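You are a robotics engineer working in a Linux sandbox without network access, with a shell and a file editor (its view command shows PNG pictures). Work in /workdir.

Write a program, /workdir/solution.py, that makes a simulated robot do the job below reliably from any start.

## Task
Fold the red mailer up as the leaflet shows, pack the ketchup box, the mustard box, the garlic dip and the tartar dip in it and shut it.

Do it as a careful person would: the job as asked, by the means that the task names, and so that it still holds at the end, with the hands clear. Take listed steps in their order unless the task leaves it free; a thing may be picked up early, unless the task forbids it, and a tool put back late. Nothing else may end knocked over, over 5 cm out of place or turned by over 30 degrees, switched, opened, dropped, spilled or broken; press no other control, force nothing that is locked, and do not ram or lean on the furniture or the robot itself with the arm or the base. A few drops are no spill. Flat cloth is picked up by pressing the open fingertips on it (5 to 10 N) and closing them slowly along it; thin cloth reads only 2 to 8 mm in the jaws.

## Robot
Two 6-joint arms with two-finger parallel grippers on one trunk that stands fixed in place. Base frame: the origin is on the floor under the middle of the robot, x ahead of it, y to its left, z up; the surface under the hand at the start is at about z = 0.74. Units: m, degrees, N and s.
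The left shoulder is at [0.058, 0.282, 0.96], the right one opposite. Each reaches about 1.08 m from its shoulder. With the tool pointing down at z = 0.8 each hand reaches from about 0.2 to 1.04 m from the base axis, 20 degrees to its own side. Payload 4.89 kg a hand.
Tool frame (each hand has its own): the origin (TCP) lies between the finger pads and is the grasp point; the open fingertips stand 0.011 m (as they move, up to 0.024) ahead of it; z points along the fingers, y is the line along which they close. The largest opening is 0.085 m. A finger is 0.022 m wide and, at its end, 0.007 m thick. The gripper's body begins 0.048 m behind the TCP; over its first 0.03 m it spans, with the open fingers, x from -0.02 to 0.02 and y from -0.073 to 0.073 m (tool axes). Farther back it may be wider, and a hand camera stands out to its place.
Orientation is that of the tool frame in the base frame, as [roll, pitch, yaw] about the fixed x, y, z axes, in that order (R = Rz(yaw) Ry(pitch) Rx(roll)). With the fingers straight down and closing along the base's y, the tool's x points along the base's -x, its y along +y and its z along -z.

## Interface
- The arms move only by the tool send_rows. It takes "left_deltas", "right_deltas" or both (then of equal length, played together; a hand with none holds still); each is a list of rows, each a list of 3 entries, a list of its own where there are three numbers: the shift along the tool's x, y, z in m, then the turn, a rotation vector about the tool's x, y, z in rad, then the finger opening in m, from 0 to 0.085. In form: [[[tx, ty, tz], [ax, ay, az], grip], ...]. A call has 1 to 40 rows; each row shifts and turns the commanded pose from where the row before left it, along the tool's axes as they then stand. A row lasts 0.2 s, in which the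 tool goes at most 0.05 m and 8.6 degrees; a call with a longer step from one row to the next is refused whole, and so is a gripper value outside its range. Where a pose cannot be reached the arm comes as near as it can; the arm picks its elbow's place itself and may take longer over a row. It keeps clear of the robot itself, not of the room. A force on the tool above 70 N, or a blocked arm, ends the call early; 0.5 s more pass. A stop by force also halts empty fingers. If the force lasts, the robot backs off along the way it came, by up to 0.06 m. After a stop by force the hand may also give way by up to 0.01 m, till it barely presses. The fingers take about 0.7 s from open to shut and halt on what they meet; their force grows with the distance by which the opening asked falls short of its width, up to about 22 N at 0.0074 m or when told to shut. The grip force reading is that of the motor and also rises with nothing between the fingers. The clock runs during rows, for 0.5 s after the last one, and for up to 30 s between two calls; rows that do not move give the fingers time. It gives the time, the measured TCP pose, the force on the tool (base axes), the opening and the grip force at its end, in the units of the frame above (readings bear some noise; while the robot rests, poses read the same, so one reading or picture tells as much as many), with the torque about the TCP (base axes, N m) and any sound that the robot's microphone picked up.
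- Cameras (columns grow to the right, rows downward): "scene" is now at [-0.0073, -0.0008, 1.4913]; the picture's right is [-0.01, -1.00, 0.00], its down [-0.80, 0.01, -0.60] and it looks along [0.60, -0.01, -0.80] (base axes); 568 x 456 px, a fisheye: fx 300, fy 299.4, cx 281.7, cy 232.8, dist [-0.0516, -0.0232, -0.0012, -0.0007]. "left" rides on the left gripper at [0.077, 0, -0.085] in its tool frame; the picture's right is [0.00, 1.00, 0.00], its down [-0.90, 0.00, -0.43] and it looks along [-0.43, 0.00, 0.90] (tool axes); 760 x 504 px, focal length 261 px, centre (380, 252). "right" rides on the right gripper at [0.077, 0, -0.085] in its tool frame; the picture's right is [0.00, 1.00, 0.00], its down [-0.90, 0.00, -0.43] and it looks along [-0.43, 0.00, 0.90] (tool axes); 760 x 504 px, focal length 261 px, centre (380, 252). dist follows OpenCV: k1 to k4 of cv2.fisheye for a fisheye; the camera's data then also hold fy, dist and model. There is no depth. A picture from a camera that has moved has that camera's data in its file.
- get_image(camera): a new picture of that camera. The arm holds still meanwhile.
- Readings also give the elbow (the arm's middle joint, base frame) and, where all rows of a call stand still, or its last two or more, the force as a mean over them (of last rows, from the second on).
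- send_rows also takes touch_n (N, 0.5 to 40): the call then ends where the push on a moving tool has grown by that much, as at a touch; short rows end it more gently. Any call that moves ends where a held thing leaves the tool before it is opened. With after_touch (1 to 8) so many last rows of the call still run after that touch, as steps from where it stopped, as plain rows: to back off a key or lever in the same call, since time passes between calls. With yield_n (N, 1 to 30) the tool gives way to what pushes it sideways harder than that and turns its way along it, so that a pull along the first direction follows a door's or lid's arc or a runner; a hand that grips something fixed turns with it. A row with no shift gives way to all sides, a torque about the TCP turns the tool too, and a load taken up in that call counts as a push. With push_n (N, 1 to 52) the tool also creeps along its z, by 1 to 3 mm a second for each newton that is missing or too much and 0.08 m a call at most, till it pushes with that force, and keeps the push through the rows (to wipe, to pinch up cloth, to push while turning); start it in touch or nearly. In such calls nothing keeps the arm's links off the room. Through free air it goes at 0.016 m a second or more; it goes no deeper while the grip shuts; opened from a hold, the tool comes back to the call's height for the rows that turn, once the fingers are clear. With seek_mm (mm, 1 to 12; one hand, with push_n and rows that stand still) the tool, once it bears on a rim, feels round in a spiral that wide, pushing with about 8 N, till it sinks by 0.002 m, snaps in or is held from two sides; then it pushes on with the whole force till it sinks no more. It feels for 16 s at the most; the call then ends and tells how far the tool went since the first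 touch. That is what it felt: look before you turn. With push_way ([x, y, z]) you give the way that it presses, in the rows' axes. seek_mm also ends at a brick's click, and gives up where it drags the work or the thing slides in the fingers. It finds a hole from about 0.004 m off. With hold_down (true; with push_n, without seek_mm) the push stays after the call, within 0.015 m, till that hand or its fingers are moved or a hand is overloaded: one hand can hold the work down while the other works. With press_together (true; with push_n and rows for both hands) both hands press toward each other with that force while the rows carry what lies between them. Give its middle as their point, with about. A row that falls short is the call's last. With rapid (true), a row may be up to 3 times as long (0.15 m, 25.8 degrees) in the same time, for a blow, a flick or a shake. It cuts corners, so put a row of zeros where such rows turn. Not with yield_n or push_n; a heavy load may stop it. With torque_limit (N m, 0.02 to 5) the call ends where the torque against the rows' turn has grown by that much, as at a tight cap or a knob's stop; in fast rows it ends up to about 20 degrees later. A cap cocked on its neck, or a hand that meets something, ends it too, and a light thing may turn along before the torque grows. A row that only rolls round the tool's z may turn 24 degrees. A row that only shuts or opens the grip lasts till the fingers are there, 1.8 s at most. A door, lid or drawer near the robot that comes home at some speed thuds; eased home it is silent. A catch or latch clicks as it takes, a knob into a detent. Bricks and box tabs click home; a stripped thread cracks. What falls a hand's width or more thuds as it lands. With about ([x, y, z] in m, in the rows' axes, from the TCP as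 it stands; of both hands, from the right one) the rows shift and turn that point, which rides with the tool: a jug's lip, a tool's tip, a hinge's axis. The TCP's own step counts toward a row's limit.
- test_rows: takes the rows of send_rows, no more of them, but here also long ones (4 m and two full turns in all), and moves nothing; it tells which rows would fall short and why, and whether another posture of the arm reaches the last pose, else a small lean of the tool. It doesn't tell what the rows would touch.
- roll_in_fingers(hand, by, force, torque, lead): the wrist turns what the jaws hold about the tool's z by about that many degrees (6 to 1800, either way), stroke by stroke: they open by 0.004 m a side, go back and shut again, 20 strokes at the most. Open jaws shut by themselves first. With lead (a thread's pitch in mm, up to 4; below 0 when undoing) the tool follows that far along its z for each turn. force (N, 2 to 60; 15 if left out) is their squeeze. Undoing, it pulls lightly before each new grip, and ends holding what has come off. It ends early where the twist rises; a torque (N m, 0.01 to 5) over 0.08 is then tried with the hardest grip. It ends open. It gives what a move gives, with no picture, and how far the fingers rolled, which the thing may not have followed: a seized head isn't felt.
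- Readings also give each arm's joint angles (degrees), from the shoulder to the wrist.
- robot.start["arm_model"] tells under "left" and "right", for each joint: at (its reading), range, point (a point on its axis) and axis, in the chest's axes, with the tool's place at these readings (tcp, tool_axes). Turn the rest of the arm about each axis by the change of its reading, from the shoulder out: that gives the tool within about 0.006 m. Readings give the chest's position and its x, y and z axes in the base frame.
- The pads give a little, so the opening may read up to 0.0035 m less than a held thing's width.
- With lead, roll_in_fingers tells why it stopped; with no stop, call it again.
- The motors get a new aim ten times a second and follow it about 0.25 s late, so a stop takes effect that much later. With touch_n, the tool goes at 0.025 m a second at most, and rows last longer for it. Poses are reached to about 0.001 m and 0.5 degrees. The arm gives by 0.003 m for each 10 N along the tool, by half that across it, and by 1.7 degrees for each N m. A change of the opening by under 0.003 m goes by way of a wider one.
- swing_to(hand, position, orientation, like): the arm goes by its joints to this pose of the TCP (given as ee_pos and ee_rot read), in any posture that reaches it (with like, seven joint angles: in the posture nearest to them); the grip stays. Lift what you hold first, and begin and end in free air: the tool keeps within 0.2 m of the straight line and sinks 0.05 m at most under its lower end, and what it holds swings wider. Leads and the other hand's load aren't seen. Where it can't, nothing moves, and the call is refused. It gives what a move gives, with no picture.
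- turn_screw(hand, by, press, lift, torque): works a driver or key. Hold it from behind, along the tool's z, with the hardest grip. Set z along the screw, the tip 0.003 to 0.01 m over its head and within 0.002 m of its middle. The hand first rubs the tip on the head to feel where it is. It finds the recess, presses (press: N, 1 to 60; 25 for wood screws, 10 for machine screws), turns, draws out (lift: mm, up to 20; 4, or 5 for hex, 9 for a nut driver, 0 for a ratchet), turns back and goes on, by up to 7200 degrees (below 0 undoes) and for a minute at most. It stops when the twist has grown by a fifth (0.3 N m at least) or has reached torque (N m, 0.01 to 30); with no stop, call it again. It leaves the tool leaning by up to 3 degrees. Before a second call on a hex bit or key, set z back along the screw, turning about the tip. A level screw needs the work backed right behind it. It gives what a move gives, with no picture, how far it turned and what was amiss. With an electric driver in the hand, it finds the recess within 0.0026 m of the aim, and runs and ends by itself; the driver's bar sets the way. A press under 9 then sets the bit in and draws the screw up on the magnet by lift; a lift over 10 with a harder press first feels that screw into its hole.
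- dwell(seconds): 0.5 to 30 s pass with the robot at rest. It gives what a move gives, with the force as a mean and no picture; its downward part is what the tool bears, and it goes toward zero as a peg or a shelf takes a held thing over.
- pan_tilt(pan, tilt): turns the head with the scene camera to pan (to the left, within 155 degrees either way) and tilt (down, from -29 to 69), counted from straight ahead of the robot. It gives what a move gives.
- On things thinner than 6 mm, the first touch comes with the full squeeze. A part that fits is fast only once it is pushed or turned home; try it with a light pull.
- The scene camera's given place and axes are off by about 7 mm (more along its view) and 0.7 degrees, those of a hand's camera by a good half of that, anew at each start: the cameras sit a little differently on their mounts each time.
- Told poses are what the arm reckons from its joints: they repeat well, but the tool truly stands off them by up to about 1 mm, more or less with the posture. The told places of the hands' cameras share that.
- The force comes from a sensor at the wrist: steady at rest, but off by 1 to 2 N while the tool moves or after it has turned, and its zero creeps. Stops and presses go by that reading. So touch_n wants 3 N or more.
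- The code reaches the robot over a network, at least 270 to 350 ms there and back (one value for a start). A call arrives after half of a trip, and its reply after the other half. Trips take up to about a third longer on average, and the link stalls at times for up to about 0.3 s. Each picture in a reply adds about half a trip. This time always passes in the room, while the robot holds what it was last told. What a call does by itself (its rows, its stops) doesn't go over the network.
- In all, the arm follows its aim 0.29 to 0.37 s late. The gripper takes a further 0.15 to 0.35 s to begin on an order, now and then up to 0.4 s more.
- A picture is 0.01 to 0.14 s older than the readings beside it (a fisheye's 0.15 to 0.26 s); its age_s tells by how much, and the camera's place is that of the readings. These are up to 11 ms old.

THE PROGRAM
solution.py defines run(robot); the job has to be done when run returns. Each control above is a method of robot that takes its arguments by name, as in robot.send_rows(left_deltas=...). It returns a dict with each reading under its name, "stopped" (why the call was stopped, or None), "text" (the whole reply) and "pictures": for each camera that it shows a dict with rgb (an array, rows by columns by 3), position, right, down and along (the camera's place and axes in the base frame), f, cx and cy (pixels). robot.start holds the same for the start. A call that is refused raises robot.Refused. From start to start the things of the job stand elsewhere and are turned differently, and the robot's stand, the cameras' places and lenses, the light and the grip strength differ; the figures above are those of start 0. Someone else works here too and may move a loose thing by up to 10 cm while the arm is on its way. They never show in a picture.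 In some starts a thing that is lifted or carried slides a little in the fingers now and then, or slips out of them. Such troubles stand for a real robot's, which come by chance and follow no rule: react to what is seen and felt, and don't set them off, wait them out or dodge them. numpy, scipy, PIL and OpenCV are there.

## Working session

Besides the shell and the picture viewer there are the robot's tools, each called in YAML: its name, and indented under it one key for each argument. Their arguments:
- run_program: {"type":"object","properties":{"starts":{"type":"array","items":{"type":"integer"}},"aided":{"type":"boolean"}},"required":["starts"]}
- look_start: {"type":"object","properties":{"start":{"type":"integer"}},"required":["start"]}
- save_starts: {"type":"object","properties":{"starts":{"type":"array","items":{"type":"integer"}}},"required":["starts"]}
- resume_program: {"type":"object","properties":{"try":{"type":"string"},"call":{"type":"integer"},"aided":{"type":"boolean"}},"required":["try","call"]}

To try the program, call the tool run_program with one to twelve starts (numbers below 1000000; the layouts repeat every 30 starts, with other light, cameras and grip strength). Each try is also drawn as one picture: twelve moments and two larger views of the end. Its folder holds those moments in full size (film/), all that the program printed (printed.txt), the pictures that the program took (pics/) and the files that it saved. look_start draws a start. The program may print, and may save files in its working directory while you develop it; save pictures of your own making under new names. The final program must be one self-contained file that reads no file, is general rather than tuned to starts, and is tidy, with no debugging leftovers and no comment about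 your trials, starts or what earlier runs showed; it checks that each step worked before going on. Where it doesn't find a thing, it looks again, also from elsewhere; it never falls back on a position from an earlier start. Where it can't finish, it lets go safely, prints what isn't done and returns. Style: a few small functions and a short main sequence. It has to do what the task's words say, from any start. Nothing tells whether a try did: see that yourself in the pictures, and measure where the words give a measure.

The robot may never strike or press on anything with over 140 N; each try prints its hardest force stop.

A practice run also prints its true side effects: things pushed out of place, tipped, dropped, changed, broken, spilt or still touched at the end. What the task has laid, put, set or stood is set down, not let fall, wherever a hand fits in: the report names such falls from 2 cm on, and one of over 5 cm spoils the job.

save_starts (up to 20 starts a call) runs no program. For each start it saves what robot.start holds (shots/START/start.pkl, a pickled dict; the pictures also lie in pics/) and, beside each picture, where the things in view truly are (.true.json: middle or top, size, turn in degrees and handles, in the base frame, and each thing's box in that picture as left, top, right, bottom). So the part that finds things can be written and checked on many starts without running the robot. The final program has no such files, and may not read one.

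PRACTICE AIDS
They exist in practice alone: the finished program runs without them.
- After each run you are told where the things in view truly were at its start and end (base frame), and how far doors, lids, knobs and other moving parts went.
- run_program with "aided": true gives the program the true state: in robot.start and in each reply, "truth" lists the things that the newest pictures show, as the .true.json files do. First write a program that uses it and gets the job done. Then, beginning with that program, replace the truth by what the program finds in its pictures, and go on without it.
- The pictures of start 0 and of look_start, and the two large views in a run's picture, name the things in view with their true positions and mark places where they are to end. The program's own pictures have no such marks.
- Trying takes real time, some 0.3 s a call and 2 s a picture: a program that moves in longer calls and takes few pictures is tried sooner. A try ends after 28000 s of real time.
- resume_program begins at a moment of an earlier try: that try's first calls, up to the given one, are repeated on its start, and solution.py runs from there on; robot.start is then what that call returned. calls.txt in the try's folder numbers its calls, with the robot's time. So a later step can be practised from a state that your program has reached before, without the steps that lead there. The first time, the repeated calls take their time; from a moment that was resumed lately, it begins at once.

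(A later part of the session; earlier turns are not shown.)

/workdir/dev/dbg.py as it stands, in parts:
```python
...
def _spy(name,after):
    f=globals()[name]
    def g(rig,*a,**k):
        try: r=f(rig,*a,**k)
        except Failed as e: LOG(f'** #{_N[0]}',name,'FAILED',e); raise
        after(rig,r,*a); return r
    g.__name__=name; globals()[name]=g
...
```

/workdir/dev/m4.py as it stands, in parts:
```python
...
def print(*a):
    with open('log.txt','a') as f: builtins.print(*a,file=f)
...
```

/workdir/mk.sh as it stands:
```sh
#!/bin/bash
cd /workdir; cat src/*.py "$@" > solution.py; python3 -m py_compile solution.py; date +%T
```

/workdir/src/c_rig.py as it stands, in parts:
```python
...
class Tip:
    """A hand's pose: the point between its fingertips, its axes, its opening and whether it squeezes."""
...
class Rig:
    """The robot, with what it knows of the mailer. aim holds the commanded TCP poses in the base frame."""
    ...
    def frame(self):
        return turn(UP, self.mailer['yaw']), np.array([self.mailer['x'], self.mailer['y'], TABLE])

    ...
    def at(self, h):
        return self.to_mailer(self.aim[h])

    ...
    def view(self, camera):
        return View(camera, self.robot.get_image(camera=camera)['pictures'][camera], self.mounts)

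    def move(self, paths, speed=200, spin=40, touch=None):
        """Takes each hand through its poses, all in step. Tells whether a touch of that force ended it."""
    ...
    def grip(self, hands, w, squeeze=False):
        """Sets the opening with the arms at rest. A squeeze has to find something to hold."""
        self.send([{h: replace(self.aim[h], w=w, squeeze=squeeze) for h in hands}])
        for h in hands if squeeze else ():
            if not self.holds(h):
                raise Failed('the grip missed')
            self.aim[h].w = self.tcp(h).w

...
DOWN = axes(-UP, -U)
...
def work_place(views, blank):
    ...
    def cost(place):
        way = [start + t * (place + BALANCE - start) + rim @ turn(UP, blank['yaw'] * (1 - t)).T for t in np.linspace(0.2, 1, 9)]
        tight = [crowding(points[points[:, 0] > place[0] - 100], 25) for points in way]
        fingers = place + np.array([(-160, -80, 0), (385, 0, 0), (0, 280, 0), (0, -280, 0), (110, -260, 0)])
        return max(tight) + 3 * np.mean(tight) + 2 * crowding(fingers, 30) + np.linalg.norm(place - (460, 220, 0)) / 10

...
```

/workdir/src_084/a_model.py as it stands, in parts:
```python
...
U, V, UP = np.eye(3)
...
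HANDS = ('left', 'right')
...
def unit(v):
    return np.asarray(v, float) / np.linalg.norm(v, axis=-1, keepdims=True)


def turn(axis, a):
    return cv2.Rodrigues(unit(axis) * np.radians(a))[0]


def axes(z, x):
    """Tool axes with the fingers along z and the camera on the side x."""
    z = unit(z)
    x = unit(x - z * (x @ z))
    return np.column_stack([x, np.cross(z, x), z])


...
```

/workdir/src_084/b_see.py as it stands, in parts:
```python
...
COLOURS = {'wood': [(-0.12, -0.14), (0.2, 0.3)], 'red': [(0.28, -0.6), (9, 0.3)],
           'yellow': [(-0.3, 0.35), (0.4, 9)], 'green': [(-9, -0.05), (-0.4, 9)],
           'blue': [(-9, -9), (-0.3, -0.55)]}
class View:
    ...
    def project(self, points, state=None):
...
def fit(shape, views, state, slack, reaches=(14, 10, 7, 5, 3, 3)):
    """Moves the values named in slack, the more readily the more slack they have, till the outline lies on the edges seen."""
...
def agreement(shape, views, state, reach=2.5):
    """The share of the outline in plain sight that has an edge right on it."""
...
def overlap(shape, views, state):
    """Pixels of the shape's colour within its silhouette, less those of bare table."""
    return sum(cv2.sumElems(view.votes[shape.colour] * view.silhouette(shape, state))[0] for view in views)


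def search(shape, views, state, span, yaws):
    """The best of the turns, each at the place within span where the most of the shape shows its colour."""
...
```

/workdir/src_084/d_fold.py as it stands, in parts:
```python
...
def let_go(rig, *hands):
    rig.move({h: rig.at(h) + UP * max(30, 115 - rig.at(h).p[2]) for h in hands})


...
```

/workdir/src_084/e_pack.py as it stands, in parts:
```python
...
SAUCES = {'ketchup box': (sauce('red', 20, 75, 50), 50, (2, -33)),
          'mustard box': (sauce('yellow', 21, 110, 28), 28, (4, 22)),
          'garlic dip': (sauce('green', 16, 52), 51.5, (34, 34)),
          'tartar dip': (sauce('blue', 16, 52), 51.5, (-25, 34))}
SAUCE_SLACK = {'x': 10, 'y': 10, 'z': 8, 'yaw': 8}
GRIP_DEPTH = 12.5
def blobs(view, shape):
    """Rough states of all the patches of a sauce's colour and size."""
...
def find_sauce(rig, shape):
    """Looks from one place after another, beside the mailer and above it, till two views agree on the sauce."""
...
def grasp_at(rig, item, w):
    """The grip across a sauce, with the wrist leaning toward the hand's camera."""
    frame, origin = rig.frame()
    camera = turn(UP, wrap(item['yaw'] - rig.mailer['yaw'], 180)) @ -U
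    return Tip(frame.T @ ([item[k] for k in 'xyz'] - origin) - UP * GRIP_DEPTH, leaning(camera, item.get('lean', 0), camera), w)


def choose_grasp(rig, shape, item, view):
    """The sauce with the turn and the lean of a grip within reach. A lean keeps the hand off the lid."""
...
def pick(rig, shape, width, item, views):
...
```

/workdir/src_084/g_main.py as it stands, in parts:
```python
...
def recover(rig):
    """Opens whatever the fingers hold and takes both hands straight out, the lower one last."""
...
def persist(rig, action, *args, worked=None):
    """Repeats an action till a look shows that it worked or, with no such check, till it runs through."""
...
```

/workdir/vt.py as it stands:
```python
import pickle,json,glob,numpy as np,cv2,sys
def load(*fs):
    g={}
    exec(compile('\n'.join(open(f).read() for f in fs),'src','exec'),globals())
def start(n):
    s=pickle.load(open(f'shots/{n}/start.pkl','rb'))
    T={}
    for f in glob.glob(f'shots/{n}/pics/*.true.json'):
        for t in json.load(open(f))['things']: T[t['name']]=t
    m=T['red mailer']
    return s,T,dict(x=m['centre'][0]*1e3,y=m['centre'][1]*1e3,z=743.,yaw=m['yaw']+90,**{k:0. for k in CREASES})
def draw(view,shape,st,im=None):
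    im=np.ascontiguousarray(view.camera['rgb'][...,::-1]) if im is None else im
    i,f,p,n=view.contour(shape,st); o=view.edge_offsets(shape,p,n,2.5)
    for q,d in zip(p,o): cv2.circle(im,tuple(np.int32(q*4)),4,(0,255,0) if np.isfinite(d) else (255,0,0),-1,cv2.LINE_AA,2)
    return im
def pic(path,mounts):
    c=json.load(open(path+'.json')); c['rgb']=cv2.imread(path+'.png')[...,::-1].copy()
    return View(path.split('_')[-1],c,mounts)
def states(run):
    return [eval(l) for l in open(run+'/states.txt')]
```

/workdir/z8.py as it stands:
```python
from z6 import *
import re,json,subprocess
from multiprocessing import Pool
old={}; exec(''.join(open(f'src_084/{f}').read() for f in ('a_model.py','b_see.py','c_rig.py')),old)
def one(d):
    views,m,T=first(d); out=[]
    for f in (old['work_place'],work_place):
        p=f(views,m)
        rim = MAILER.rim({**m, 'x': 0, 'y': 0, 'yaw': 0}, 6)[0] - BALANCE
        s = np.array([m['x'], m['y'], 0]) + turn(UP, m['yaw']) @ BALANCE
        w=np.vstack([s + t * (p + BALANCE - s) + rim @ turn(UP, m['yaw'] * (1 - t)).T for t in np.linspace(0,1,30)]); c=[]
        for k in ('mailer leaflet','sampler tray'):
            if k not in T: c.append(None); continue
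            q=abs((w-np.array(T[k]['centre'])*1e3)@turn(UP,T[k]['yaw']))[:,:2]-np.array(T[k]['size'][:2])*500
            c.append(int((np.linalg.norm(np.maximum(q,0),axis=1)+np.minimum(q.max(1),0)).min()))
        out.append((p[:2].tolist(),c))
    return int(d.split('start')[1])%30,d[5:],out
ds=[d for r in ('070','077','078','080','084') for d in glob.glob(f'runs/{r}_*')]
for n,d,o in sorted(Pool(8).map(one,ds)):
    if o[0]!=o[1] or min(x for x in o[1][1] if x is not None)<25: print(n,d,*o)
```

```bash
cd /workdir && nproc; seq 0 29 | xargs -P 8 -n 1 python3 dry2.py 2>&1 | sort -n | cut -c1-200; sed -n '/^#28[0-9] /,/^#309 /p' runs/084_start70/log.txt | cut -c1-110 | head -24
```

```text
2
                              ~~~~~~~~~~~^^^^^^^^^^^
                              ~~~~~~~~~~~^^^^^^^^^^^
                 ~~~~~~~~~~~~~~~~~~~~^^^^^^^^^^^^^^^^^^^
                 ~~~~~~~~~~~~~~~~~~~~^^^^^^^^^^^^^^^^^^^
               ~~~^^^^^^^^^^^^^^^^
               ~~~^^^^^^^^^^^^^^^^
           ~~~~~~~~~^^^^^^^^^^^^^^^^^^^^^^^^^^^^^^^^^^^^^^^^^^^^^^^^
           ~~~~~~~~~^^^^^^^^^^^^^^^^^^^^^^^^^^^^^^^^^^^^^^^^^^^^^^^^
    G['run'](r); json.dump(info,open(f'/tmp/place_{n}.json','w'))
    G['run'](r); json.dump(info,open(f'/tmp/place_{n}.json','w'))
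    d=s.warn.setdefault(names[names.index('persist')-1],{}); d[k]=min(d.get(k,999),round(v*1000))
    d=s.warn.setdefault(names[names.index('persist')-1],{}); d[k]=min(d.get(k,999),round(v*1000))
    if d<0.03: s.w(h[0]+'.leaf',d)
    if d<0.03: s.w(h[0]+'.leaf',d)
    return self.send(poses, **({'touch_n': touch} if touch else {}))
    return self.send(poses, **({'touch_n': touch} if touch else {}))
    rig.move({h: rig.at(h) + UP * max(0, 300 - rig.at(h).p[2]) for h in HANDS})
    rig.move({h: rig.at(h) + UP * max(0, 300 - rig.at(h).p[2]) for h in HANDS})
    self.reply = self.robot.send_rows(**rows, **options)
    self.reply = self.robot.send_rows(**rows, **options)
    stage(rig)
    stage(rig)
    ~~~~~^^^^^
    ~~~~~^^^^^
    ~~~~~~~~^^^
    ~~~~~~~~^^^
    ~~~~~~~~^^^^^^^^^^^^^^^^^^^^^^^^^^^^^^^^^^^^^^^^^^^^^^^^^^^^^^^^^^^^^^^^^^^
    ~~~~~~~~^^^^^^^^^^^^^^^^^^^^^^^^^^^^^^^^^^^^^^^^^^^^^^^^^^^^^^^^^^^^^^^^^^^
  File "/workdir/dry.py", line 59, in send_rows
  File "/workdir/dry.py", line 59, in send_rows
  File "/workdir/dry2.py", line 10, in w
  File "/workdir/dry2.py", line 10, in w
  File "/workdir/dry2.py", line 25, in <module>
  File "/workdir/dry2.py", line 25, in <module>
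  File "solution.py", line 1080, in fold_box
  File "solution.py", line 1080, in fold_box
  File "solution.py", line 1116, in run
  File "solution.py", line 1116, in run
  File "solution.py", line 336, in move
  File "solution.py", line 336, in move
  File "solution.py", line 343, in send
  File "solution.py", line 343, in send
0 [430, 236, 23] [450, 230] 
Traceback (most recent call last):
Traceback (most recent call last):
ValueError: 'persist' is not in list
ValueError: 'persist' is not in list
1 [410, 346, -17] [470, 300] 
2 [377, 188, 0] [460, 220] fold_ears{r.leaf27} tuck_flap{r.leaf27}
3 [515, 64, 50] [490, 220] 
4 [420, 186, -24] [460, 220] 
5 [433, 349, -23] [470, 300] fold_ears{r.leaf-4} fold_wings{r.leaf1} tuck_flap{r.leaf15}
6 [454, 169, 10] [490, 220] 
7 [448, 232, 22] [480, 250] lift_flap{l.wall17} fold_back{l.wall17} fold_ears{r.leaf12} fold_wings{r.leaf17}
8 [443, 229, 52] [460, 220] 
9 [482, 186, 5] [490, 220] 
10 [475, 339, 36] [480, 320] 
11 [492, 245, 3] [490, 220] 
12 [446, 243, 5] [460, 220] fold_ears{r.leaf27}
14 [511, 235, -22] [540, 240] 
15 [522, 153, -32] [540, 220] 
16 [497, 180, 26] [550, 220] fold_ears{r.leaf2} fold_wings{r.leaf3}
17 [438, 235, -13] [460, 220] 
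18 [482, 153, -7] [490, 220] 
19 [467, 240, -16] [480, 310] 
20 [416, 222, 21] [460, 220] fold_ears{r.leaf28}
21 [489, 267, 16] [480, 260] 
22 [449, 268, 21] [460, 270] 
24 [528, 247, 16] [490, 240] 
25 [376, 144, 15] [460, 220] 
26 [356, 230, -5] [450, 250] 
27 [408, 320, 10] [460, 240] fold_ears{r.leaf7} fold_wings{r.leaf8} tuck_flap{r.leaf25}
28 [570, 300, 118] [500, 280] 
29 [636, 277, 33] [540, 280] 
#282 620s make_room |r[3,56,35] w0 F[0,0,0] 
#283 622s lower |r[2,56,10] w0 F[0,0,0] 
#284 624s make_room |r[2,0,11] w0 F[0,1,-1] ket=[506,261,753,-177,0] mus=[508,300,754,-177,0]
#285 626s make_room |r[3,5,121] w0 F[0,0,-1] 
#286 630s find_sauce |r[-2,-400,281] w85 F[0,0,-1] 
#288 632s find_sauce |r[-3,-540,280] w85 F[0,0,-1] 
   found [640,-51,769,87] ag0.92 err[3.0,2.1,0.3,-76.9]
#291 636s pick |r[106,-387,49] w67 F[0,0,0] 
#293 638s pick |r[106,-387,39] w67 F[0,0,0] 
#294 641s lower |r[107,-387,15] w67 F[1,0,-1] 
#295 642s pick |r[107,-387,15] w67 F[0,0,-1] 
#296 644s pick |r[107,-387,12] w52 F[0,0,2] 
#297 650s pack |r[34,34,103] w52 F[0,0,-2] gar=[533,363,849,164,0]
   confirm ag0.83 [-0.3,0.0,0.1]
   slippage [-0.6,-0.0,3.3] -> [-0.6,-0.0,3.3]
#300 654s set_down |r[35,34,38] w52 F[0,0,0] gar=[534,363,784,164,0]
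#301 657s lower |r[35,34,7]z6.9 w52 F[2,0,1] TOUCH gar=[533,363,754,164,0]
#302 658s set_down |r[35,34,8] w52 F[1,0,-1] 
#303 660s set_down |r[34,34,10] w59 F[1,0,0] 
#304 662s set_down |r[34,34,120] w59 F[0,0,-1] 
#305 664s is_packed |l[-65,170,200] w0 F[0,0,0] |r[35,34,115] w0 F[0,1,-1] 
#306 667s look |l[-65,170,200] w0 F[0,1,0] |r[-65,-170,200] w0 F[0,0,0] 
@@ #308 real1487 [502.8,327.0,4.3] FW85 BW85 L-17 TF38 LFE85 LBE85 LOW89 LWT87 LIW93 RFE85 RBE84 ROW89 RWT87 R
packed True garlic dip
```

```bash
cd /workdir && sed -i 's/(110, -260, 0)/(125, -260, 0)/' src/c_rig.py && python3 z8.py | grep '^5 \|^16 \|^27 \|^7 '; python3 - <<'E'
import glob,re
for d in sorted(glob.glob('runs/084_*')+glob.glob('runs/080_*')+glob.glob('runs/078_*')):
    L=open(d+'/log.txt').read().split('\n')
    i=[k for k,l in enumerate(L) if ' fold_front ' in l]
    if not i: continue
    i=i[0]; a=[l for l in L[:i] if l.startswith('@@ #')][-1]; b=[l for l in L[i:] if l.startswith('@@ #')][0]
    P=lambda l:eval(re.search(r'\[.*?\]',l)[0])
    print(d[5:].replace('start',''),[round(x) for x in P(a)],[round(y-x,1) for x,y in zip(P(a),P(b))],L[i+1].split('overfold ')[1][:15],re.sub(r'!!.*N ','STOP',L[i+2].split('overfold ')[1]).split(' M=')[0].replace(' w0','')[:75])
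E
```

```text
5 078_start35 ([450, 250], [-9, -7]) ([470, 300], [11, 34])
5 084_start65 ([450, 260], [0, -2]) ([470, 300], [6, 34])
7 077_start37 ([480, 250], [33, 15]) ([480, 250], [33, 15])
7 080_start67 ([470, 260], [32, 19]) ([490, 240], [32, 15])
16 084_start76 ([550, 270], [20, 121]) ([550, 260], [20, 121])
078_35 [439, 253, -1] [1.0, 0.2, 0.3] (l[-6,-3,39]) | (l[-3,-1,37]) |r[-16,-86,21] F[-15,-4,22] FW=161 LFE=-77
078_38 [470, 218, 3] [0.9, 0.5, 0.5] (l[-5,-2,43]) | (l[2,-1,37]) |r[-15,-84,22] F[-15,-3,22] FW=161 LFE=-77
078_40 [490, 323, 2] [0.8, 0.6, 0.2] (l[-10,-2,43])  (l[-8,-1,42]) |r[-16,-84,22] F[-11,-6,16] FW=161 LFE=-76 RFE=-74
078_43 [454, 219, 2] [0.2, 0.1, 0.1] (l[-6,-4,38]) | (l[-3,-4,37]) |r[-14,-84,22] F[-13,-5,17] FW=161 LFE=-77 RFE=-73
078_46 [539, 271, 2] [0.8, 0.5, 0.4] (l[-6,-3,40]) | (l[-3,-2,38]) |r[-13,-85,22] F[-10,-5,14] FW=161 LFE=-76
078_50 [454, 219, 2] [0.8, 0.5, 0.3] (l[-10,-3,45])  (l[-4,-2,42]) |r[-16,-85,21] F[-14,-2,22] FW=161 LFE=-77 RFE=-72
078_51 [485, 263, 1] [0.9, 0.4, 0.4] (l[-9,-2,42]) | (l[-5,-2,38]) |r[-15,-84,21] F[-12,-5,17] FW=161 LFE=-77
078_52 [457, 260, 2] [1.0, 0.6, 0.4] (l[-7,-2,40]) | (l[-1,0,38]) |r[-14,-85,22] F[-13,-4,19] FW=161 LFE=-76 RFE=-71
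078_53 [452, 222, 1] [1.0, 0.2, 0.3] (l[-7,-2,42]) | (l[-3,-1,40]) |r[-14,-84,21] F[-11,-5,17] FW=161 LFE=-77
078_54 [501, 239, 2] [0.7, 0.6, 0.4] (l[-7,-4,42]) | (l[-2,-3,39]) |r[-14,-85,22] F[-13,-4,16] FW=161 LFE=-75
078_55 [454, 219, 1] [1.0, -0.1, 0.2] (l[-6,-2,41]) | (l[-2,-1,39]) |r[-15,-85,22] F[-15,-6,20] FW=161 LFE=-77
078_56 [455, 251, 1] [39.3, 4.0, 7.0] (l[-6,-3,40]) | |r[-23,-84,42] F[-1,0,5] STOP FW=140 LBE=-20 LFE=-14
080_60 [451, 219, 2] [0.5, 0.7, 0.4] (l[-9,-3,44]) | (l[-4,-2,41]) |r[-16,-85,21] F[-13,-4,19] FW=161 LFE=-76
080_61 [465, 301, 2] [1.6, 0.9, 0.6] (l[-8,-4,41]) | (l[-3,-3,38]) |r[-15,-85,22] F[-13,-4,16] FW=161 LFE=-76
080_62 [455, 219, 1] [0.8, 0.2, 0.5] (l[-7,-2,42]) | (l[-1,-1,38]) |r[-15,-86,21] F[-13,-4,20] FW=161 LFE=-77 RFE=-73
080_63 [492, 219, 3] [1.3, 0.6, 0.6] (l[-7,-2,40]) | (l[-1,-2,36]) |r[-15,-84,22] F[-13,-5,20] FW=161 LFE=-77 RFE=-72
080_64 [458, 221, -1] [1.4, 0.6, 0.6] (l[-9,-2,42]) | (l[-2,-1,40]) |r[-15,-85,21] F[-13,-4,20] FW=161 LFE=-77 RFE=-72
080_66 [482, 219, 1] [1.1, 0.8, 0.6] (l[-9,-3,37]) | (l[-4,-1,34]) |r[-15,-85,21] F[-10,-4,18] FW=161 LFE=-76
080_67 [464, 262, 3] [1.2, 0.5, 0.4] (l[-6,-3,40]) | (l[-1,-2,36]) |r[-15,-86,21] F[-14,-5,21] FW=161 LFE=-77 RFE=-73
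080_69 [496, 220, 1] [6.0, 0.2, 1.7] (l[-9,-7,39]) | |r[-24,-85,43] F[-1,0,4] STOP FW=138 LBE=-21 LFE=-10
080_71 [500, 221, 1] [0.8, 1.0, 0.9] (l[-9,-3,42]) | (l[-2,-2,38]) |r[-14,-84,21] F[-16,-5,22] FW=161 LBE=-20 LFE=-78
080_72 [452, 220, 2] [1.6, 0.5, 0.3] (l[-7,-5,40]) | (l[-4,-4,38]) |r[-15,-85,21] F[-12,-3,20] FW=161 LFE=-76 RFE=-72
080_75 [546, 218, 0] [0.9, 0.5, 0.6] (l[-8,-3,40]) | (l[-3,-1,36]) |r[-14,-84,22] F[-11,-4,18] FW=161 LFE=-76 RBE=-24 RFE=-72
084_57 [443, 240, 2] [0.9, -0.1, 0.4] (l[-9,-3,44]) | (l[-4,-2,42]) |r[-16,-84,22] F[-13,-5,18] FW=161 LFE=-77 RFE=-72
084_58 [504, 279, 2] [8.3, 0.7, 2.0] (l[-7,-1,39]) | |r[-26,-85,43] F[-1,1,4] STOP FW=138 LBE=-25 LFE=-7
084_59 [561, 281, 2] [6.1, 0.8, 1.6] (l[-9,-1,35]) | (l[-4,5,4]) |r[-24,-85,43] F[-2,0,5] STOP FW=138 LBE=-24 LFE=-10
084_64 [457, 221, -1] [1.3, 0.4, 0.5] (l[-9,-3,43]) | (l[-4,-2,40]) |r[-15,-85,22] F[-12,-4,20] FW=161 LFE=-77
084_65 [441, 264, 0] [1.7, 0.5, 0.5] (l[-8,-5,41]) | (l[-4,-3,38]) |r[-15,-85,22] F[-12,-5,19] FW=161 LFE=-78 RBE=-24 RFE=-74
084_68 [468, 220, 3] [1.6, 0.6, 0.5] (l[-10,-3,42])  (l[-4,-3,38]) |r[-15,-85,21] F[-12,-3,18] FW=161 LFE=-76 RFE=-72
084_70 [492, 322, 2] [5.8, 0.7, 1.3] (l[-8,-4,40]) | |r[-25,-85,42] F[-1,1,4] STOP FW=140 LBE=-20 LFE=-12
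084_73 [449, 219, 3] [1.1, 0.1, 0.4] (l[-7,-2,41]) | (l[-1,-1,38]) |r[-16,-86,22] F[-13,-5,20] FW=161 LFE=-77 RFE=-72
084_74 [534, 232, 0] [1.3, 0.5, 0.7] (l[-8,-4,43]) | (l[-2,-2,40]) |r[-14,-85,21] F[-14,-3,17] FW=161 LFE=-77
084_76 [542, 269, 1] [1.5, 0.5, 0.6] (l[-8,-3,39]) | (l[-2,-3,35]) |r[-15,-85,22] F[-11,-3,17] FW=161 LFE=-76 RFE=-71
```

```bash
cd /workdir
cat > dev/t6.py <<'E'
def _drag(rig,name,to):
    rig.move({'right':Tip(np.array([0,-470,280.]),DOWN,0)}); rig.view('right')
    t=_T[name]; c=np.array(t['centre'])*1e3
    top=grasp_at(rig,dict(x=c[0],y=c[1],z=t['foot_top_z'][1]*1e3,yaw=t['yaw'],lean=6),0)+UP*(GRIP_DEPTH-1)
    way=rig.frame()[0].T@(to(c)-c)*(1,1,0)
    rig.move({'right':[top+UP*100,top+UP*10]}); rig.move({'right':[top,top+way,top+way+UP*10]},speed=25); rig.move({'right':top+way+UP*150})
def _C(n): return np.array(_T[n]['centre'])*1e3
def _beside(n,d):
    def f(c):
        s=turn(UP,_T[n]['yaw'])@V; e=(c-_C(n))@s
        return c-s*(e-np.sign(e)*d)
    return f
def take(rig,name):
    shape,width,place=SAUCES[name]
    item,views=find_sauce(rig,shape); item=choose_grasp(rig,shape,item,views[0]); pick(rig,shape,width,item,views)
    print('picked',name,round(rig.at('right').w,1)); rig.grip(['right'],width+7); let_go(rig,'right')
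_spy('take',lambda *a:None)
def run(robot):
    rig=Rig(robot); rig.move({h: rig.at(h) + UP * max(0, 300 - rig.at(h).p[2]) for h in HANDS}); persist(rig,lay_out)
    for name,to in (('ketchup box',_beside('mustard box',42)),('mustard box',_beside('ketchup box',45)),
                    ('garlic dip',lambda c:_C('tartar dip')+unit(c-_C('tartar dip'))*54)):
        try: _drag(rig,name,to); persist(rig,take,name)
        except Failed as e: print('FAILED',name,e); recover(rig)
E
./mk.sh dev/dbg.py dev/t6.py
```

```text
07:11:54
```

run_program:
  starts: [5,9]
  aided: true

```text
start 5: the program ran to its end; ended at 201 s after 122 calls; force stops 0; side effects: none; picture: runs/085_start5/film.png
truly, at the start (base frame, m): red mailer middle [0.429, 0.349, 0.741], turned -113.0 degrees; ketchup box middle [0.447, -0.158, 0.758], turned -54.0 degrees; red mailer inside top [0.433, 0.348, 0.743], turned -113.0 degrees; mustard box middle [0.372, -0.2, 0.758], turned -54.0 degrees; garlic dip middle [0.37, -0.048, 0.758], turned -144.0 degrees; tartar dip middle [0.302, -0.096, 0.758], turned -144.0 degrees; mailer leaflet middle [0.68, -0.111, 0.873], turned -95.0 degrees; red mailer left lid wing middle [0.663, 0.383, 0.741], turned to 0.0 degrees (shut 90.0, open 0.0); red mailer left back ear middle [0.574, 0.434, 0.741], turned to 0.0 degrees (shut 90.0, open 0.0); red mailer lid middle [0.614, 0.27, 0.741], turned to 0.0 degrees (shut 90.0, open 0.0); red mailer left outer wall middle [0.485, 0.481, 0.741], turned to 0.0 degrees (shut 90.0, open 0.0); red mailer left wall top middle [0.5, 0.515, 0.741], turned to 0.0 degrees (shut 90.0, open 0.0); red mailer back wall middle [0.522, 0.309, 0.741], turned to -0.0 degrees (shut 90.0, open 0.0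); red mailer left inner wall middle [0.515, 0.55, 0.741], turned to 0.0 degrees (shut 90.0, open 0.0); red mailer tuck flap middle [0.702, 0.233, 0.741], turned to -0.0 degrees (shut 90.0, open 0.0); sampler tray middle [0.376, -0.129, 0.748], turned -144.0 degrees
truly, at the end (base frame, m): red mailer middle [0.459, 0.301, 0.742], turned -92.0 degrees; ketchup box middle [0.426, -0.174, 0.758], turned -55.0 degrees; red mailer inside top [0.463, 0.3, 0.743], turned -92.0 degrees; mustard box middle [0.371, -0.201, 0.758], turned -55.0 degrees; garlic dip middle [0.347, -0.063, 0.758], turned -144.0 degrees; tartar dip middle [0.302, -0.096, 0.758], turned -144.0 degrees; sampler tray middle [0.377, -0.129, 0.748], turned -144.0 degrees; red mailer left outer wall middle [0.463, 0.443, 0.742], turned to -0.0 degrees (shut 90.0, open 0.0); red mailer left wall top middle [0.464, 0.481, 0.742], turned to 0.0 degrees (shut 90.0, open 0.0); red mailer left back ear middle [0.562, 0.433, 0.742], turned to 0.0 degrees (shut 90.0, open 0.0); red mailer left inner wall middle [0.465, 0.519, 0.742], turned to 0.0 degrees (shut 90.0, open 0.0); red mailer right inner wall middle [0.452, 0.082, 0.742], turned to 0.0 degrees (shut 90.0, open 0.0); red mailer left front ear middle [0.363, 0.438, 0.742], turned to -0.0 degrees (shut 90.0, open 0.0); red mailer right wall top middle [0.453, 0.12, 0.742], turned to 0.0 degrees (shut 90.0, open 0.0); red mailer back wall middle [0.56, 0.298, 0.742], turned to -0.0 degrees (shut 90.0, open 0.0); red mailer right front ear middle [0.355, 0.169, 0.742], turned to 0.0 degrees (shut 90.0, open 0.0)
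truly, parts that move: red mailer left lid wing turns from 90 (shut) to 0 (open) degrees: 0 at the start, 0 to 0 on the way, 0 at the end; red mailer left back ear turns from 90 (shut) to 0 (open) degrees: 0 at the start, 0 to 0 on the way, 0 at the end; red mailer lid turns from 90 (shut) to 0 (open) degrees: 0 at the start, 0 to 0 on the way, 0 at the end; red mailer left outer wall turns from 90 (shut) to 0 (open) degrees: 0 at the start, 0 to 0 on the way, -0 at the end; red mailer left wall top turns from 90 (shut) to 0 (open) degrees: 0 at the start, 0 to 0 on the way, 0 at the end; red mailer back wall turns from 90 (shut) to 0 (open) degrees: -0 at the start, -0 to -0 on the way, -0 at the end; red mailer left inner wall turns from 90 (shut) to 0 (open) degrees: 0 at the start, 0 to 0 on the way, 0 at the end; red mailer tuck flap turns from 90 (shut) to 0 (open) degrees: -0 at the start, -0 to -0 on the way, -0 at the end
picked ketchup box 50.1
picked mustard box 27.9
picked garlic dip 51.6

start 9: the program ran to its end; ended at 238 s after 148 calls; force stops 0; side effects: none; picture: runs/085_start9/film.png
truly, at the start (base frame, m): red mailer middle [0.483, 0.184, 0.741], turned -85.0 degrees; ketchup box middle [0.513, -0.283, 0.758], turned 139.0 degrees; red mailer inside top [0.487, 0.184, 0.743], turned -85.0 degrees; mustard box middle [0.576, -0.226, 0.758], turned 139.0 degrees; garlic dip middle [0.613, -0.373, 0.758], turned 49.0 degrees; tartar dip middle [0.668, -0.31, 0.758], turned 49.0 degrees; red mailer back wall middle [0.584, 0.192, 0.741], turned to -0.0 degrees (shut 90.0, open 0.0); red mailer right back ear middle [0.594, 0.058, 0.741], turned to 0.0 degrees (shut 90.0, open 0.0); red mailer right outer wall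 middle [0.495, 0.041, 0.741], turned to 0.0 degrees (shut 90.0, open 0.0); red mailer right wall top middle [0.498, 0.003, 0.741], turned to 0.0 degrees (shut 90.0, open 0.0); red mailer lid middle [0.683, 0.201, 0.741], turned to 0.0 degrees (shut 90.0, open 0.0); red mailer right lid wing middle [0.694, 0.078, 0.741], turned to 0.0 degrees (shut 90.0, open 0.0); red mailer right inner wall middle [0.501, -0.034, 0.741], turned to 0.0 degrees (shut 90.0, open 0.0); red mailer front wall middle [0.383, 0.175, 0.741], turned to 0.0 degrees (shut 90.0, open 0.0); red mailer right front ear middle [0.395, 0.041, 0.741], turned to -0.0 degrees (shut 90.0, open 0.0); red mailer left back ear middle [0.571, 0.327, 0.741], turned to 0.0 degrees (shut 90.0, open 0.0)
truly, at the end (base frame, m): red mailer middle [0.494, 0.217, 0.742], turned -90.0 degrees; ketchup box middle [0.532, -0.261, 0.758], turned 139.0 degrees; red mailer inside top [0.498, 0.217, 0.743], turned -90.0 degrees; mustard box middle [0.58, -0.222, 0.758], turned 141.0 degrees; garlic dip middle [0.632, -0.35, 0.758], turned 49.0 degrees; tartar dip middle [0.669, -0.31, 0.758], turned 49.0 degrees; sampler tray middle [0.588, -0.296, 0.748], turned 49.0 degrees; red mailer left outer wall middle [0.494, 0.36, 0.742], turned to 0.0 degrees (shut 90.0, open 0.0); red mailer left wall top middle [0.494, 0.398, 0.742], turned to -0.0 degrees (shut 90.0, open 0.0); red mailer left inner wall middle [0.494, 0.436, 0.742], turned to 0.0 degrees (shut 90.0, open 0.0); red mailer left back ear middle [0.594, 0.353, 0.742], turned to 0.0 degrees (shut 90.0, open 0.0); red mailer left front ear middle [0.394, 0.352, 0.742], turned to 0.0 degrees (shut 90.0, open 0.0); red mailer back wall middle [0.595, 0.218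, 0.741], turned to -0.0 degrees (shut 90.0, open 0.0); red mailer left lid wing middle [0.695, 0.341, 0.742], turned to 0.0 degrees (shut 90.0, open 0.0); red mailer front wall middle [0.393, 0.217, 0.742], turned to 0.0 degrees (shut 90.0, open 0.0); mailer leaflet middle [0.864, -0.172, 0.873], turned -91.0 degrees
truly, parts that move: red mailer back wall turns from 90 (shut) to 0 (open) degrees: -0 at the start, -0 to -0 on the way, -0 at the end; red mailer right back ear turns from 90 (shut) to 0 (open) degrees: 0 at the start, 0 to 0 on the way, 0 at the end; red mailer right outer wall turns from 90 (shut) to 0 (open) degrees: 0 at the start, 0 to 0 on the way, -0 at the end; red mailer right wall top turns from 90 (shut) to 0 (open) degrees: 0 at the start, 0 to 0 on the way, 0 at the end; red mailer lid turns from 90 (shut) to 0 (open) degrees: 0 at the start, 0 to 0 on the way, 0 at the end; red mailer right lid wing turns from 90 (shut) to 0 (open) degrees: 0 at the start, 0 to 0 on the way, 0 at the end; red mailer right inner wall turns from 90 (shut) to 0 (open) degrees: 0 at the start, 0 to 0 on the way, 0 at the end; red mailer front wall turns from 90 (shut) to 0 (open) degrees: 0 at the start, 0 to 0 on the way, 0 at the end
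picked ketchup box 49.9
FAILED mustard box take mustard box: it has been moved
picked garlic dip 51.7
```

```bash
cd /workdir && for s in 5 9; do grep -e draw_clear -e FAILED -e '!!' -e found -e lower runs/085_start$s/log.txt | cut -c1-170; echo; done
```

```text
   found [415,-183,768,126] ag0.91 err[2.1,-0.3,-0.1,0.0]
#40 74s lower |r[-31,-487,31] w65 F[1,0,1] TOUCH 
#41 75s draw_clear |r[-31,-487,31] w66 F[0,-1,8] 
#42 76s draw_clear |r[-31,-487,58] w65 F[0,-1,-1] 
#43 78s draw_clear |r[-31,-488,52] w0 F[0,0,-1] 
#44 82s draw_clear |r[-19,-477,38] w0 F[0,0,0] ket=[424,-175,758,-54,0]
** #44 take FAILED something is in the way of the fingers
   found [427,-175,768,126] ag0.94 err[2.6,0.2,0.1,-0.0]
#57 100s lower |r[-20,-477,16] w66 F[0,0,0] mus=[370,-201,758,-55,0]
   found [384,-192,771,126] ag0.94 err[2.1,0.5,1.7,-0.1]
#77 132s lower |r[-61,-498,30] w43 F[1,0,0] TOUCH 
#78 134s draw_clear |r[-61,-498,30] w43 F[1,-2,8] 
#79 135s draw_clear |r[-61,-498,58] w43 F[0,0,-1] 
#80 137s draw_clear |r[-61,-498,56] w0 F[0,0,-1] 
#81 141s draw_clear |r[-74,-507,40] w0 F[0,0,-1] mus=[371,-201,758,-55,0]
** #81 take FAILED something is in the way of the fingers
   found [373,-201,769,125] ag0.94 err[1.8,-0.2,-0.5,-0.2]
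#96 161s lower |r[-73,-506,16] w43 F[1,0,1] ket=[426,-174,758,-55,0]
   found [349,-64,770,178] ag0.92 err[2.2,0.2,1.0,-38.1]
#118 195s lower |r[-100,-368,15] w66 F[1,1,0] 

   found [540,-251,771,139] ag0.94 err[0.2,2.0,3.0,-0.4]
#40 76s lower |r[44,-470,31] w65 F[1,0,0] TOUCH 
#41 77s draw_clear |r[44,-470,30] w66 F[0,0,5] 
#42 79s draw_clear |r[44,-470,58] w65 F[0,0,-1] 
#43 81s draw_clear |r[45,-471,51] w0 F[0,0,-1] 
#44 84s draw_clear |r[33,-480,40] w0 F[0,0,-1] ket=[531,-262,758,139,0]
** #44 take FAILED something is in the way of the fingers
   found [531,-261,771,139] ag0.93 err[-0.0,1.1,3.2,0.5]
#57 102s lower |r[35,-479,24] w65 F[0,-1,1] TOUCH 
   found [574,-234,761,139] ag0.78 err[4.3,-1.3,-8.2,-0.1]
#79 136s lower |r[75,-452,29] w43 F[0,0,1] TOUCH 
#80 138s draw_clear |r[75,-452,29] w43 F[-1,1,7] 
#81 139s draw_clear |r[74,-453,57] w43 F[0,0,-1] 
#82 141s draw_clear |r[74,-453,55] w0 F[-1,0,-1] 
#83 145s draw_clear |r[84,-441,38] w0 F[-1,0,-1] mus=[580,-222,758,141,0]
** #83 take FAILED something is in the way of the fingers
   found [588,-216,757,139] ag0.89 err[8.3,5.8,-11.9,-1.6]
** #96 take FAILED it has been moved
   found [590,-215,755,139] ag0.88 err[9.6,6.5,-13.9,-2.0]
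** #109 take FAILED it has been moved
   found [588,-216,758,139] ag0.86 err[7.9,6.0,-11.5,-1.9]
** #122 take FAILED it has been moved
   found [634,-350,769,87] ag0.92 err[1.9,0.9,0.4,38.1]
#144 232s lower |r[137,-569,17] w66 F[0,0,0] 
```

```bash
cd /workdir && sed -n '/^#8[5-9] /,/^#97 /p' runs/085_start9/log.txt | cut -c1-120; ls runs/085_start9/pics | grep right.png | tr '\n' ' ' | sed 's/_right.png//g'; cat > z9.py <<'E'
import vt,glob,sys,cv2,numpy as np
vt.load(*sorted(glob.glob('src/*.py'))); from vt import *
d='runs/'+sys.argv[1]; shape=[v[0] for k,v in SAUCES.items() if k.startswith(sys.argv[2])][0]
n,m,mounts,T=states(d)[-1]
views=[pic(f'{d}/pics/{k}_right',mounts) for k in sys.argv[3:]]; pair=views[:-1]
items=[fit(shape,pair,b,SAUCE_SLACK,(8,5,3)) for v in pair for b in blobs(v,shape)]
for it in items: print({k:round(x) for k,x in it.items()},agreement(shape,pair,it))
it=max(items,key=lambda it:agreement(shape,pair,it)); it2=fit(shape,views,it,SAUCE_SLACK,(8,5,3)); print(it2,agreement(shape,views[-1:],it2,5))
ims=[]
for v in views:
    c=v.project(np.array([it[k] for k in 'xyz'])).astype(int); r=60 if v is not views[-1] else 150
    crop=lambda a:cv2.resize(cv2.getRectSubPix(a,(2*r,2*r),tuple(map(float,c))),(400,400),interpolation=0)
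    ims.append(np.vstack([crop(draw(v,shape,it)),crop(np.dstack([np.uint8(v.colour[shape.colour]>0)*255]*3))]))
cv2.imwrite('pics/a.png',np.hstack(ims))
E
```

```text
#85 147s recover |r[84,-441,38] w0 F[0,0,-1] 
#86 149s recover |r[78,-436,87] w0 F[0,0,-1] 
#87 150s let_go |r[77,-436,117] w0 F[0,0,-1] 
#88 152s find_sauce |r[-3,-401,279] w85 F[-1,-1,0] 
#90 154s find_sauce |r[-3,-541,280] w85 F[-2,0,0] 
#92 157s find_sauce |r[-112,-471,278] w85 F[-2,-1,0] 
   found [588,-216,757,139] ag0.89 err[8.3,5.8,-11.9,-1.6]
#95 161s pick |r[91,-436,36] w43 F[0,0,0] 
** #96 take FAILED it has been moved
#97 163s recover |l[28,151,199] w85 F[0,0,0] 
000 007 020 024 028 032 035 042 044 048 064 066 070 080 086 089 091 093 097 111 113 116 119 126 128 130 134 141 143 145 149 160 166 168 171 
```

```bash
cd /workdir && python3 z9.py 085_start9 mus 111 113 116 119
```

```text
{'x': 582, 'y': -221, 'z': 765, 'yaw': 141} 0.7132867132867133
{'x': 582, 'y': -221, 'z': 765, 'yaw': 141} 0.7132867132867133
{'x': 582, 'y': -221, 'z': 765, 'yaw': 141} 0.7132867132867133
{'x': np.float64(580.6594287847333), 'y': np.float64(-221.6018562536811), 'z': np.float64(767.8147147033933), 'yaw': np.float64(140.499204947111)} 0.9019607843137255
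```

View /workdir/pics/a.png

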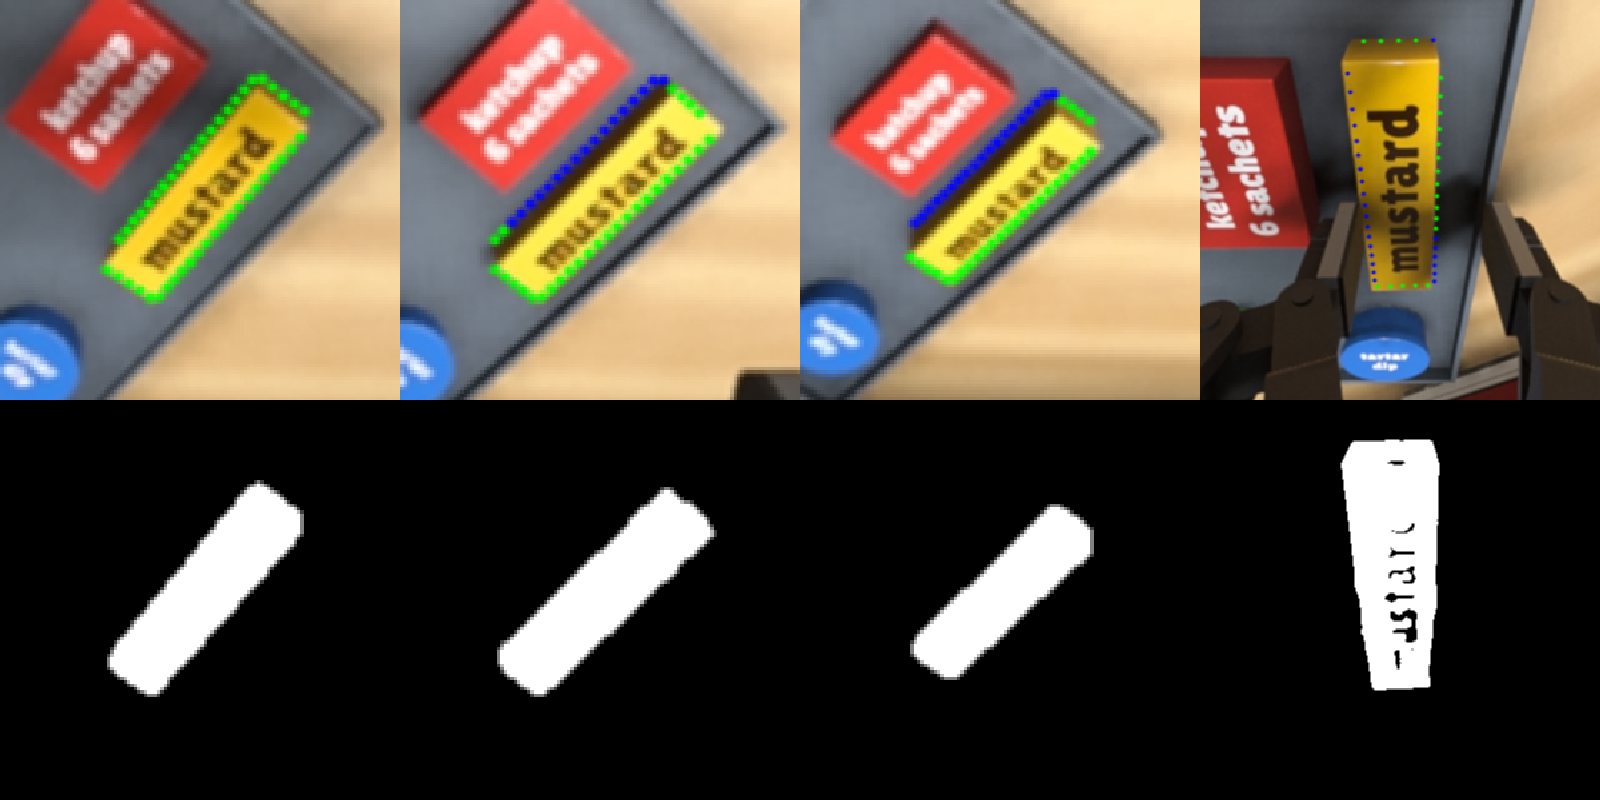

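```bash
cd /workdir && cat > z10.py <<'E'
"""replays all recorded picks under variants"""
import vt,glob,sys,cv2,json,re,pickle,numpy as np
vt.load(*sorted(glob.glob('src/*.py'))); from vt import *
from multiprocessing import Pool
def picks(d):
    L=[l for l in open(d+'/log.txt')]; F=[]
    for i,l in enumerate(L):
        if l.startswith('   found') and 'err' in l:
            a,e=[np.array(eval(x)) for x in re.findall(r'\[.*?\]',l)]
            F.append((a,a-e,'=[' in L[i+1]))
    seqs=[]; cur=[]
    for f in sorted(glob.glob(d+'/pics/*_right.json'))[6:]:
        c=json.load(open(f)); z=c['position'][2]
        if 1.105<z<1.13: cur.append(f[:-5])
        else:
            if len(cur)>1: seqs.append((cur,f[:-5]))
            cur=[]
    return seqs,F
def one(d):
    out=[]; mounts=states(d)[-1][2]; seqs,F=picks(d)
    for cur,close in seqs:
        cl=pic(close,mounts); tip=cl.centre+cl.axes@np.array([0,0.9*77-0.43*135,0.43*77+0.9*135])
        a,true,moved=min(F,key=lambda f:np.linalg.norm(f[0][:2]-tip[:2]))
        if moved or np.linalg.norm(a[:2]-tip[:2])>12: continue
        name=max(SAUCES,key=lambda k:(overlap(SAUCES[k][0],[cl],dict(zip(('x','y','z','yaw'),true))))); shape=SAUCES[name][0]; res=[]
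        for var in VARS:
            vt.COLOURS['yellow']=[(-0.3,var.get('gb',0.35)),(var.get('rg',0.4),9)]; sl={**SAUCE_SLACK,'z':var.get('z',8)}
            views=[pic(f,mounts) for f in cur[:4]]; cl=pic(close,mounts); found=[]
            for n in range(1,len(views)):
                for pair in ([v,views[n]] for v in views[:n]):
                    for it in (fit(shape,pair,{**b,'z':740+var.get('z0',26)},sl,(8,5,3)) for v in pair for b in blobs(v,shape) if np.hypot(b['x']-a[0],b['y']-a[1])<30):
                        found.append((agreement(shape,pair,it),it,pair))
                if found and max(f[0] for f in found)>0.86-0.03*n: break
            if not found: res.append([99]*6); continue
            ag,it,pair=max(found,key=lambda f:f[0])
            it2=fit(shape,[*pair,cl],it,SAUCE_SLACK,var.get('r',(8,5,3)))
            E=lambda it:[np.hypot(it['x']-true[0],it['y']-true[1]),it['z']-true[2]]
            res.append(E(it)+[ag]+E(it2)+[agreement(shape,[cl],it2,5)])
        out.append((d[5:],name[:3],np.array(res)))
    return out
VARS=eval(sys.argv[1])
R=sum(Pool(2).map(one,[d for r in sys.argv[2:] for d in glob.glob(f'runs/{r}_*') if 'found' in open(d+'/log.txt').read()]),[])
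print(len(R))
np.set_printoptions(precision=2,suppress=True,linewidth=200)
for i,v in enumerate(VARS):
    for k in ('ket','mus','gar','tar'):
        A=np.array([r[2][i] for r in R if r[1]==k]); print(v,k,'mean',A.mean(0),'max',abs(A).max(0)[[0,1,3,4]],'minag',A.min(0)[[2,5]])
for d,k,r in R:
    if (abs(r[:,[0,1,3,4]])>6).any(): print(d,k,r.round(1).tolist())
E
time python3 z10.py "[{},{'rg':0.8,'r':(20,12,8,5,3)},{'rg':0.8,'z':0.7,'z0':28,'r':(20,12,8,5,3)}]" 078 084 085
```

```text
101
{} ket mean [1.76 1.65 0.92 1.52 0.97 0.88] max [2.66 4.38 2.35 3.36] minag [0.74 0.72]
{} mus mean [ 3.03 -2.67  0.89  2.99 -2.47  0.81] max [10.96 13.8  15.03 20.61] minag [0.73 0.06]
{} gar mean [ 1.9   0.2   0.89  1.77 -0.85  0.84] max [3.76 5.81 4.35 2.26] minag [0.73 0.75]
{} tar mean [1.82 3.24 0.9  1.53 0.62 0.84] max [4.25 6.55 4.16 2.72] minag [0.71 0.81]
{'rg': 0.8, 'r': (20, 12, 8, 5, 3)} ket mean [1.76 1.65 0.92 1.52 0.96 0.88] max [2.66 4.38 2.35 3.36] minag [0.74 0.72]
{'rg': 0.8, 'r': (20, 12, 8, 5, 3)} mus mean [ 3.91 -4.11  0.9   3.1  -3.    0.84] max [27.76 44.84 33.68 54.77] minag [0.73 0.06]
{'rg': 0.8, 'r': (20, 12, 8, 5, 3)} gar mean [ 1.9   0.2   0.89  1.77 -0.86  0.84] max [3.76 5.81 4.36 2.23] minag [0.73 0.75]
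{'rg': 0.8, 'r': (20, 12, 8, 5, 3)} tar mean [1.82 3.24 0.9  1.52 0.61 0.84] max [4.25 6.55 4.16 2.71] minag [0.71 0.84]
{'rg': 0.8, 'z': 0.7, 'z0': 28, 'r': (20, 12, 8, 5, 3)} ket mean [1.8  0.39 0.92 1.52 0.95 0.88] max [3.15 1.26 2.35 3.35] minag [0.74 0.72]
{'rg': 0.8, 'z': 0.7, 'z0': 28, 'r': (20, 12, 8, 5, 3)} mus mean [ 2.   -1.05  0.88  1.42 -0.43  0.9 ] max [4.27 1.9  2.26 2.97] minag [0.73 0.84]
{'rg': 0.8, 'z': 0.7, 'z0': 28, 'r': (20, 12, 8, 5, 3)} gar mean [ 2.07 -0.89  0.9   1.8  -0.85  0.84] max [4.39 1.82 4.37 2.24] minag [0.73 0.75]
{'rg': 0.8, 'z': 0.7, 'z0': 28, 'r': (20, 12, 8, 5, 3)} tar mean [ 1.81 -0.55  0.9   1.52  0.6   0.84] max [4.67 1.15 4.17 2.59] minag [0.75 0.84]
078_start50 tar [[2.0, 6.0, 0.9, 0.6, 0.9, 0.8], [2.0, 6.0, 0.9, 0.6, 0.9, 0.8], [0.8, -0.6, 0.9, 0.6, 0.8, 0.8]]
078_start51 tar [[2.2, 6.6, 0.9, 2.5, 2.7, 0.8], [2.2, 6.6, 0.9, 2.5, 2.7, 0.8], [2.4, -0.2, 0.9, 2.4, 2.6, 0.8]]
084_start59 tar [[2.6, 6.2, 0.9, 1.8, 1.0, 0.8], [2.6, 6.2, 0.9, 1.8, 1.0, 0.8], [0.8, -0.4, 0.9, 1.9, 1.1, 0.8]]
084_start57 tar [[2.0, 6.2, 0.9, 0.4, 1.0, 0.8], [2.0, 6.2, 0.9, 0.4, 1.0, 0.8], [1.4, -1.0, 0.9, 0.3, 1.0, 0.8]]
085_start9 mus [[2.9, -4.1, 0.8, 1.7, -2.2, 0.9], [27.8, -44.8, 0.9, 33.7, -54.8, 0.1], [2.2, -1.7, 0.7, 1.6, -2.1, 0.9]]
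085_start9 mus [[9.5, -11.8, 0.9, 14.9, -20.6, 0.1], [9.3, -11.7, 0.9, 0.2, -1.1, 0.9], [4.3, -1.4, 0.8, 0.2, -1.0, 0.9]]
085_start9 mus [[11.0, -13.8, 0.9, 15.0, -20.4, 0.1], [10.7, -13.5, 0.9, 15.0, -20.4, 0.1], [0.6, -1.5, 0.8, 0.4, -1.1, 0.9]]
085_start9 mus [[9.2, -11.4, 0.9, 14.5, -19.8, 0.1], [9.3, -11.6, 0.9, 0.2, -0.9, 0.9], [4.1, -1.5, 0.8, 0.2, -0.9, 0.9]]
real	1m30.941s
user	2m44.516s
sys	0m2.177s
```

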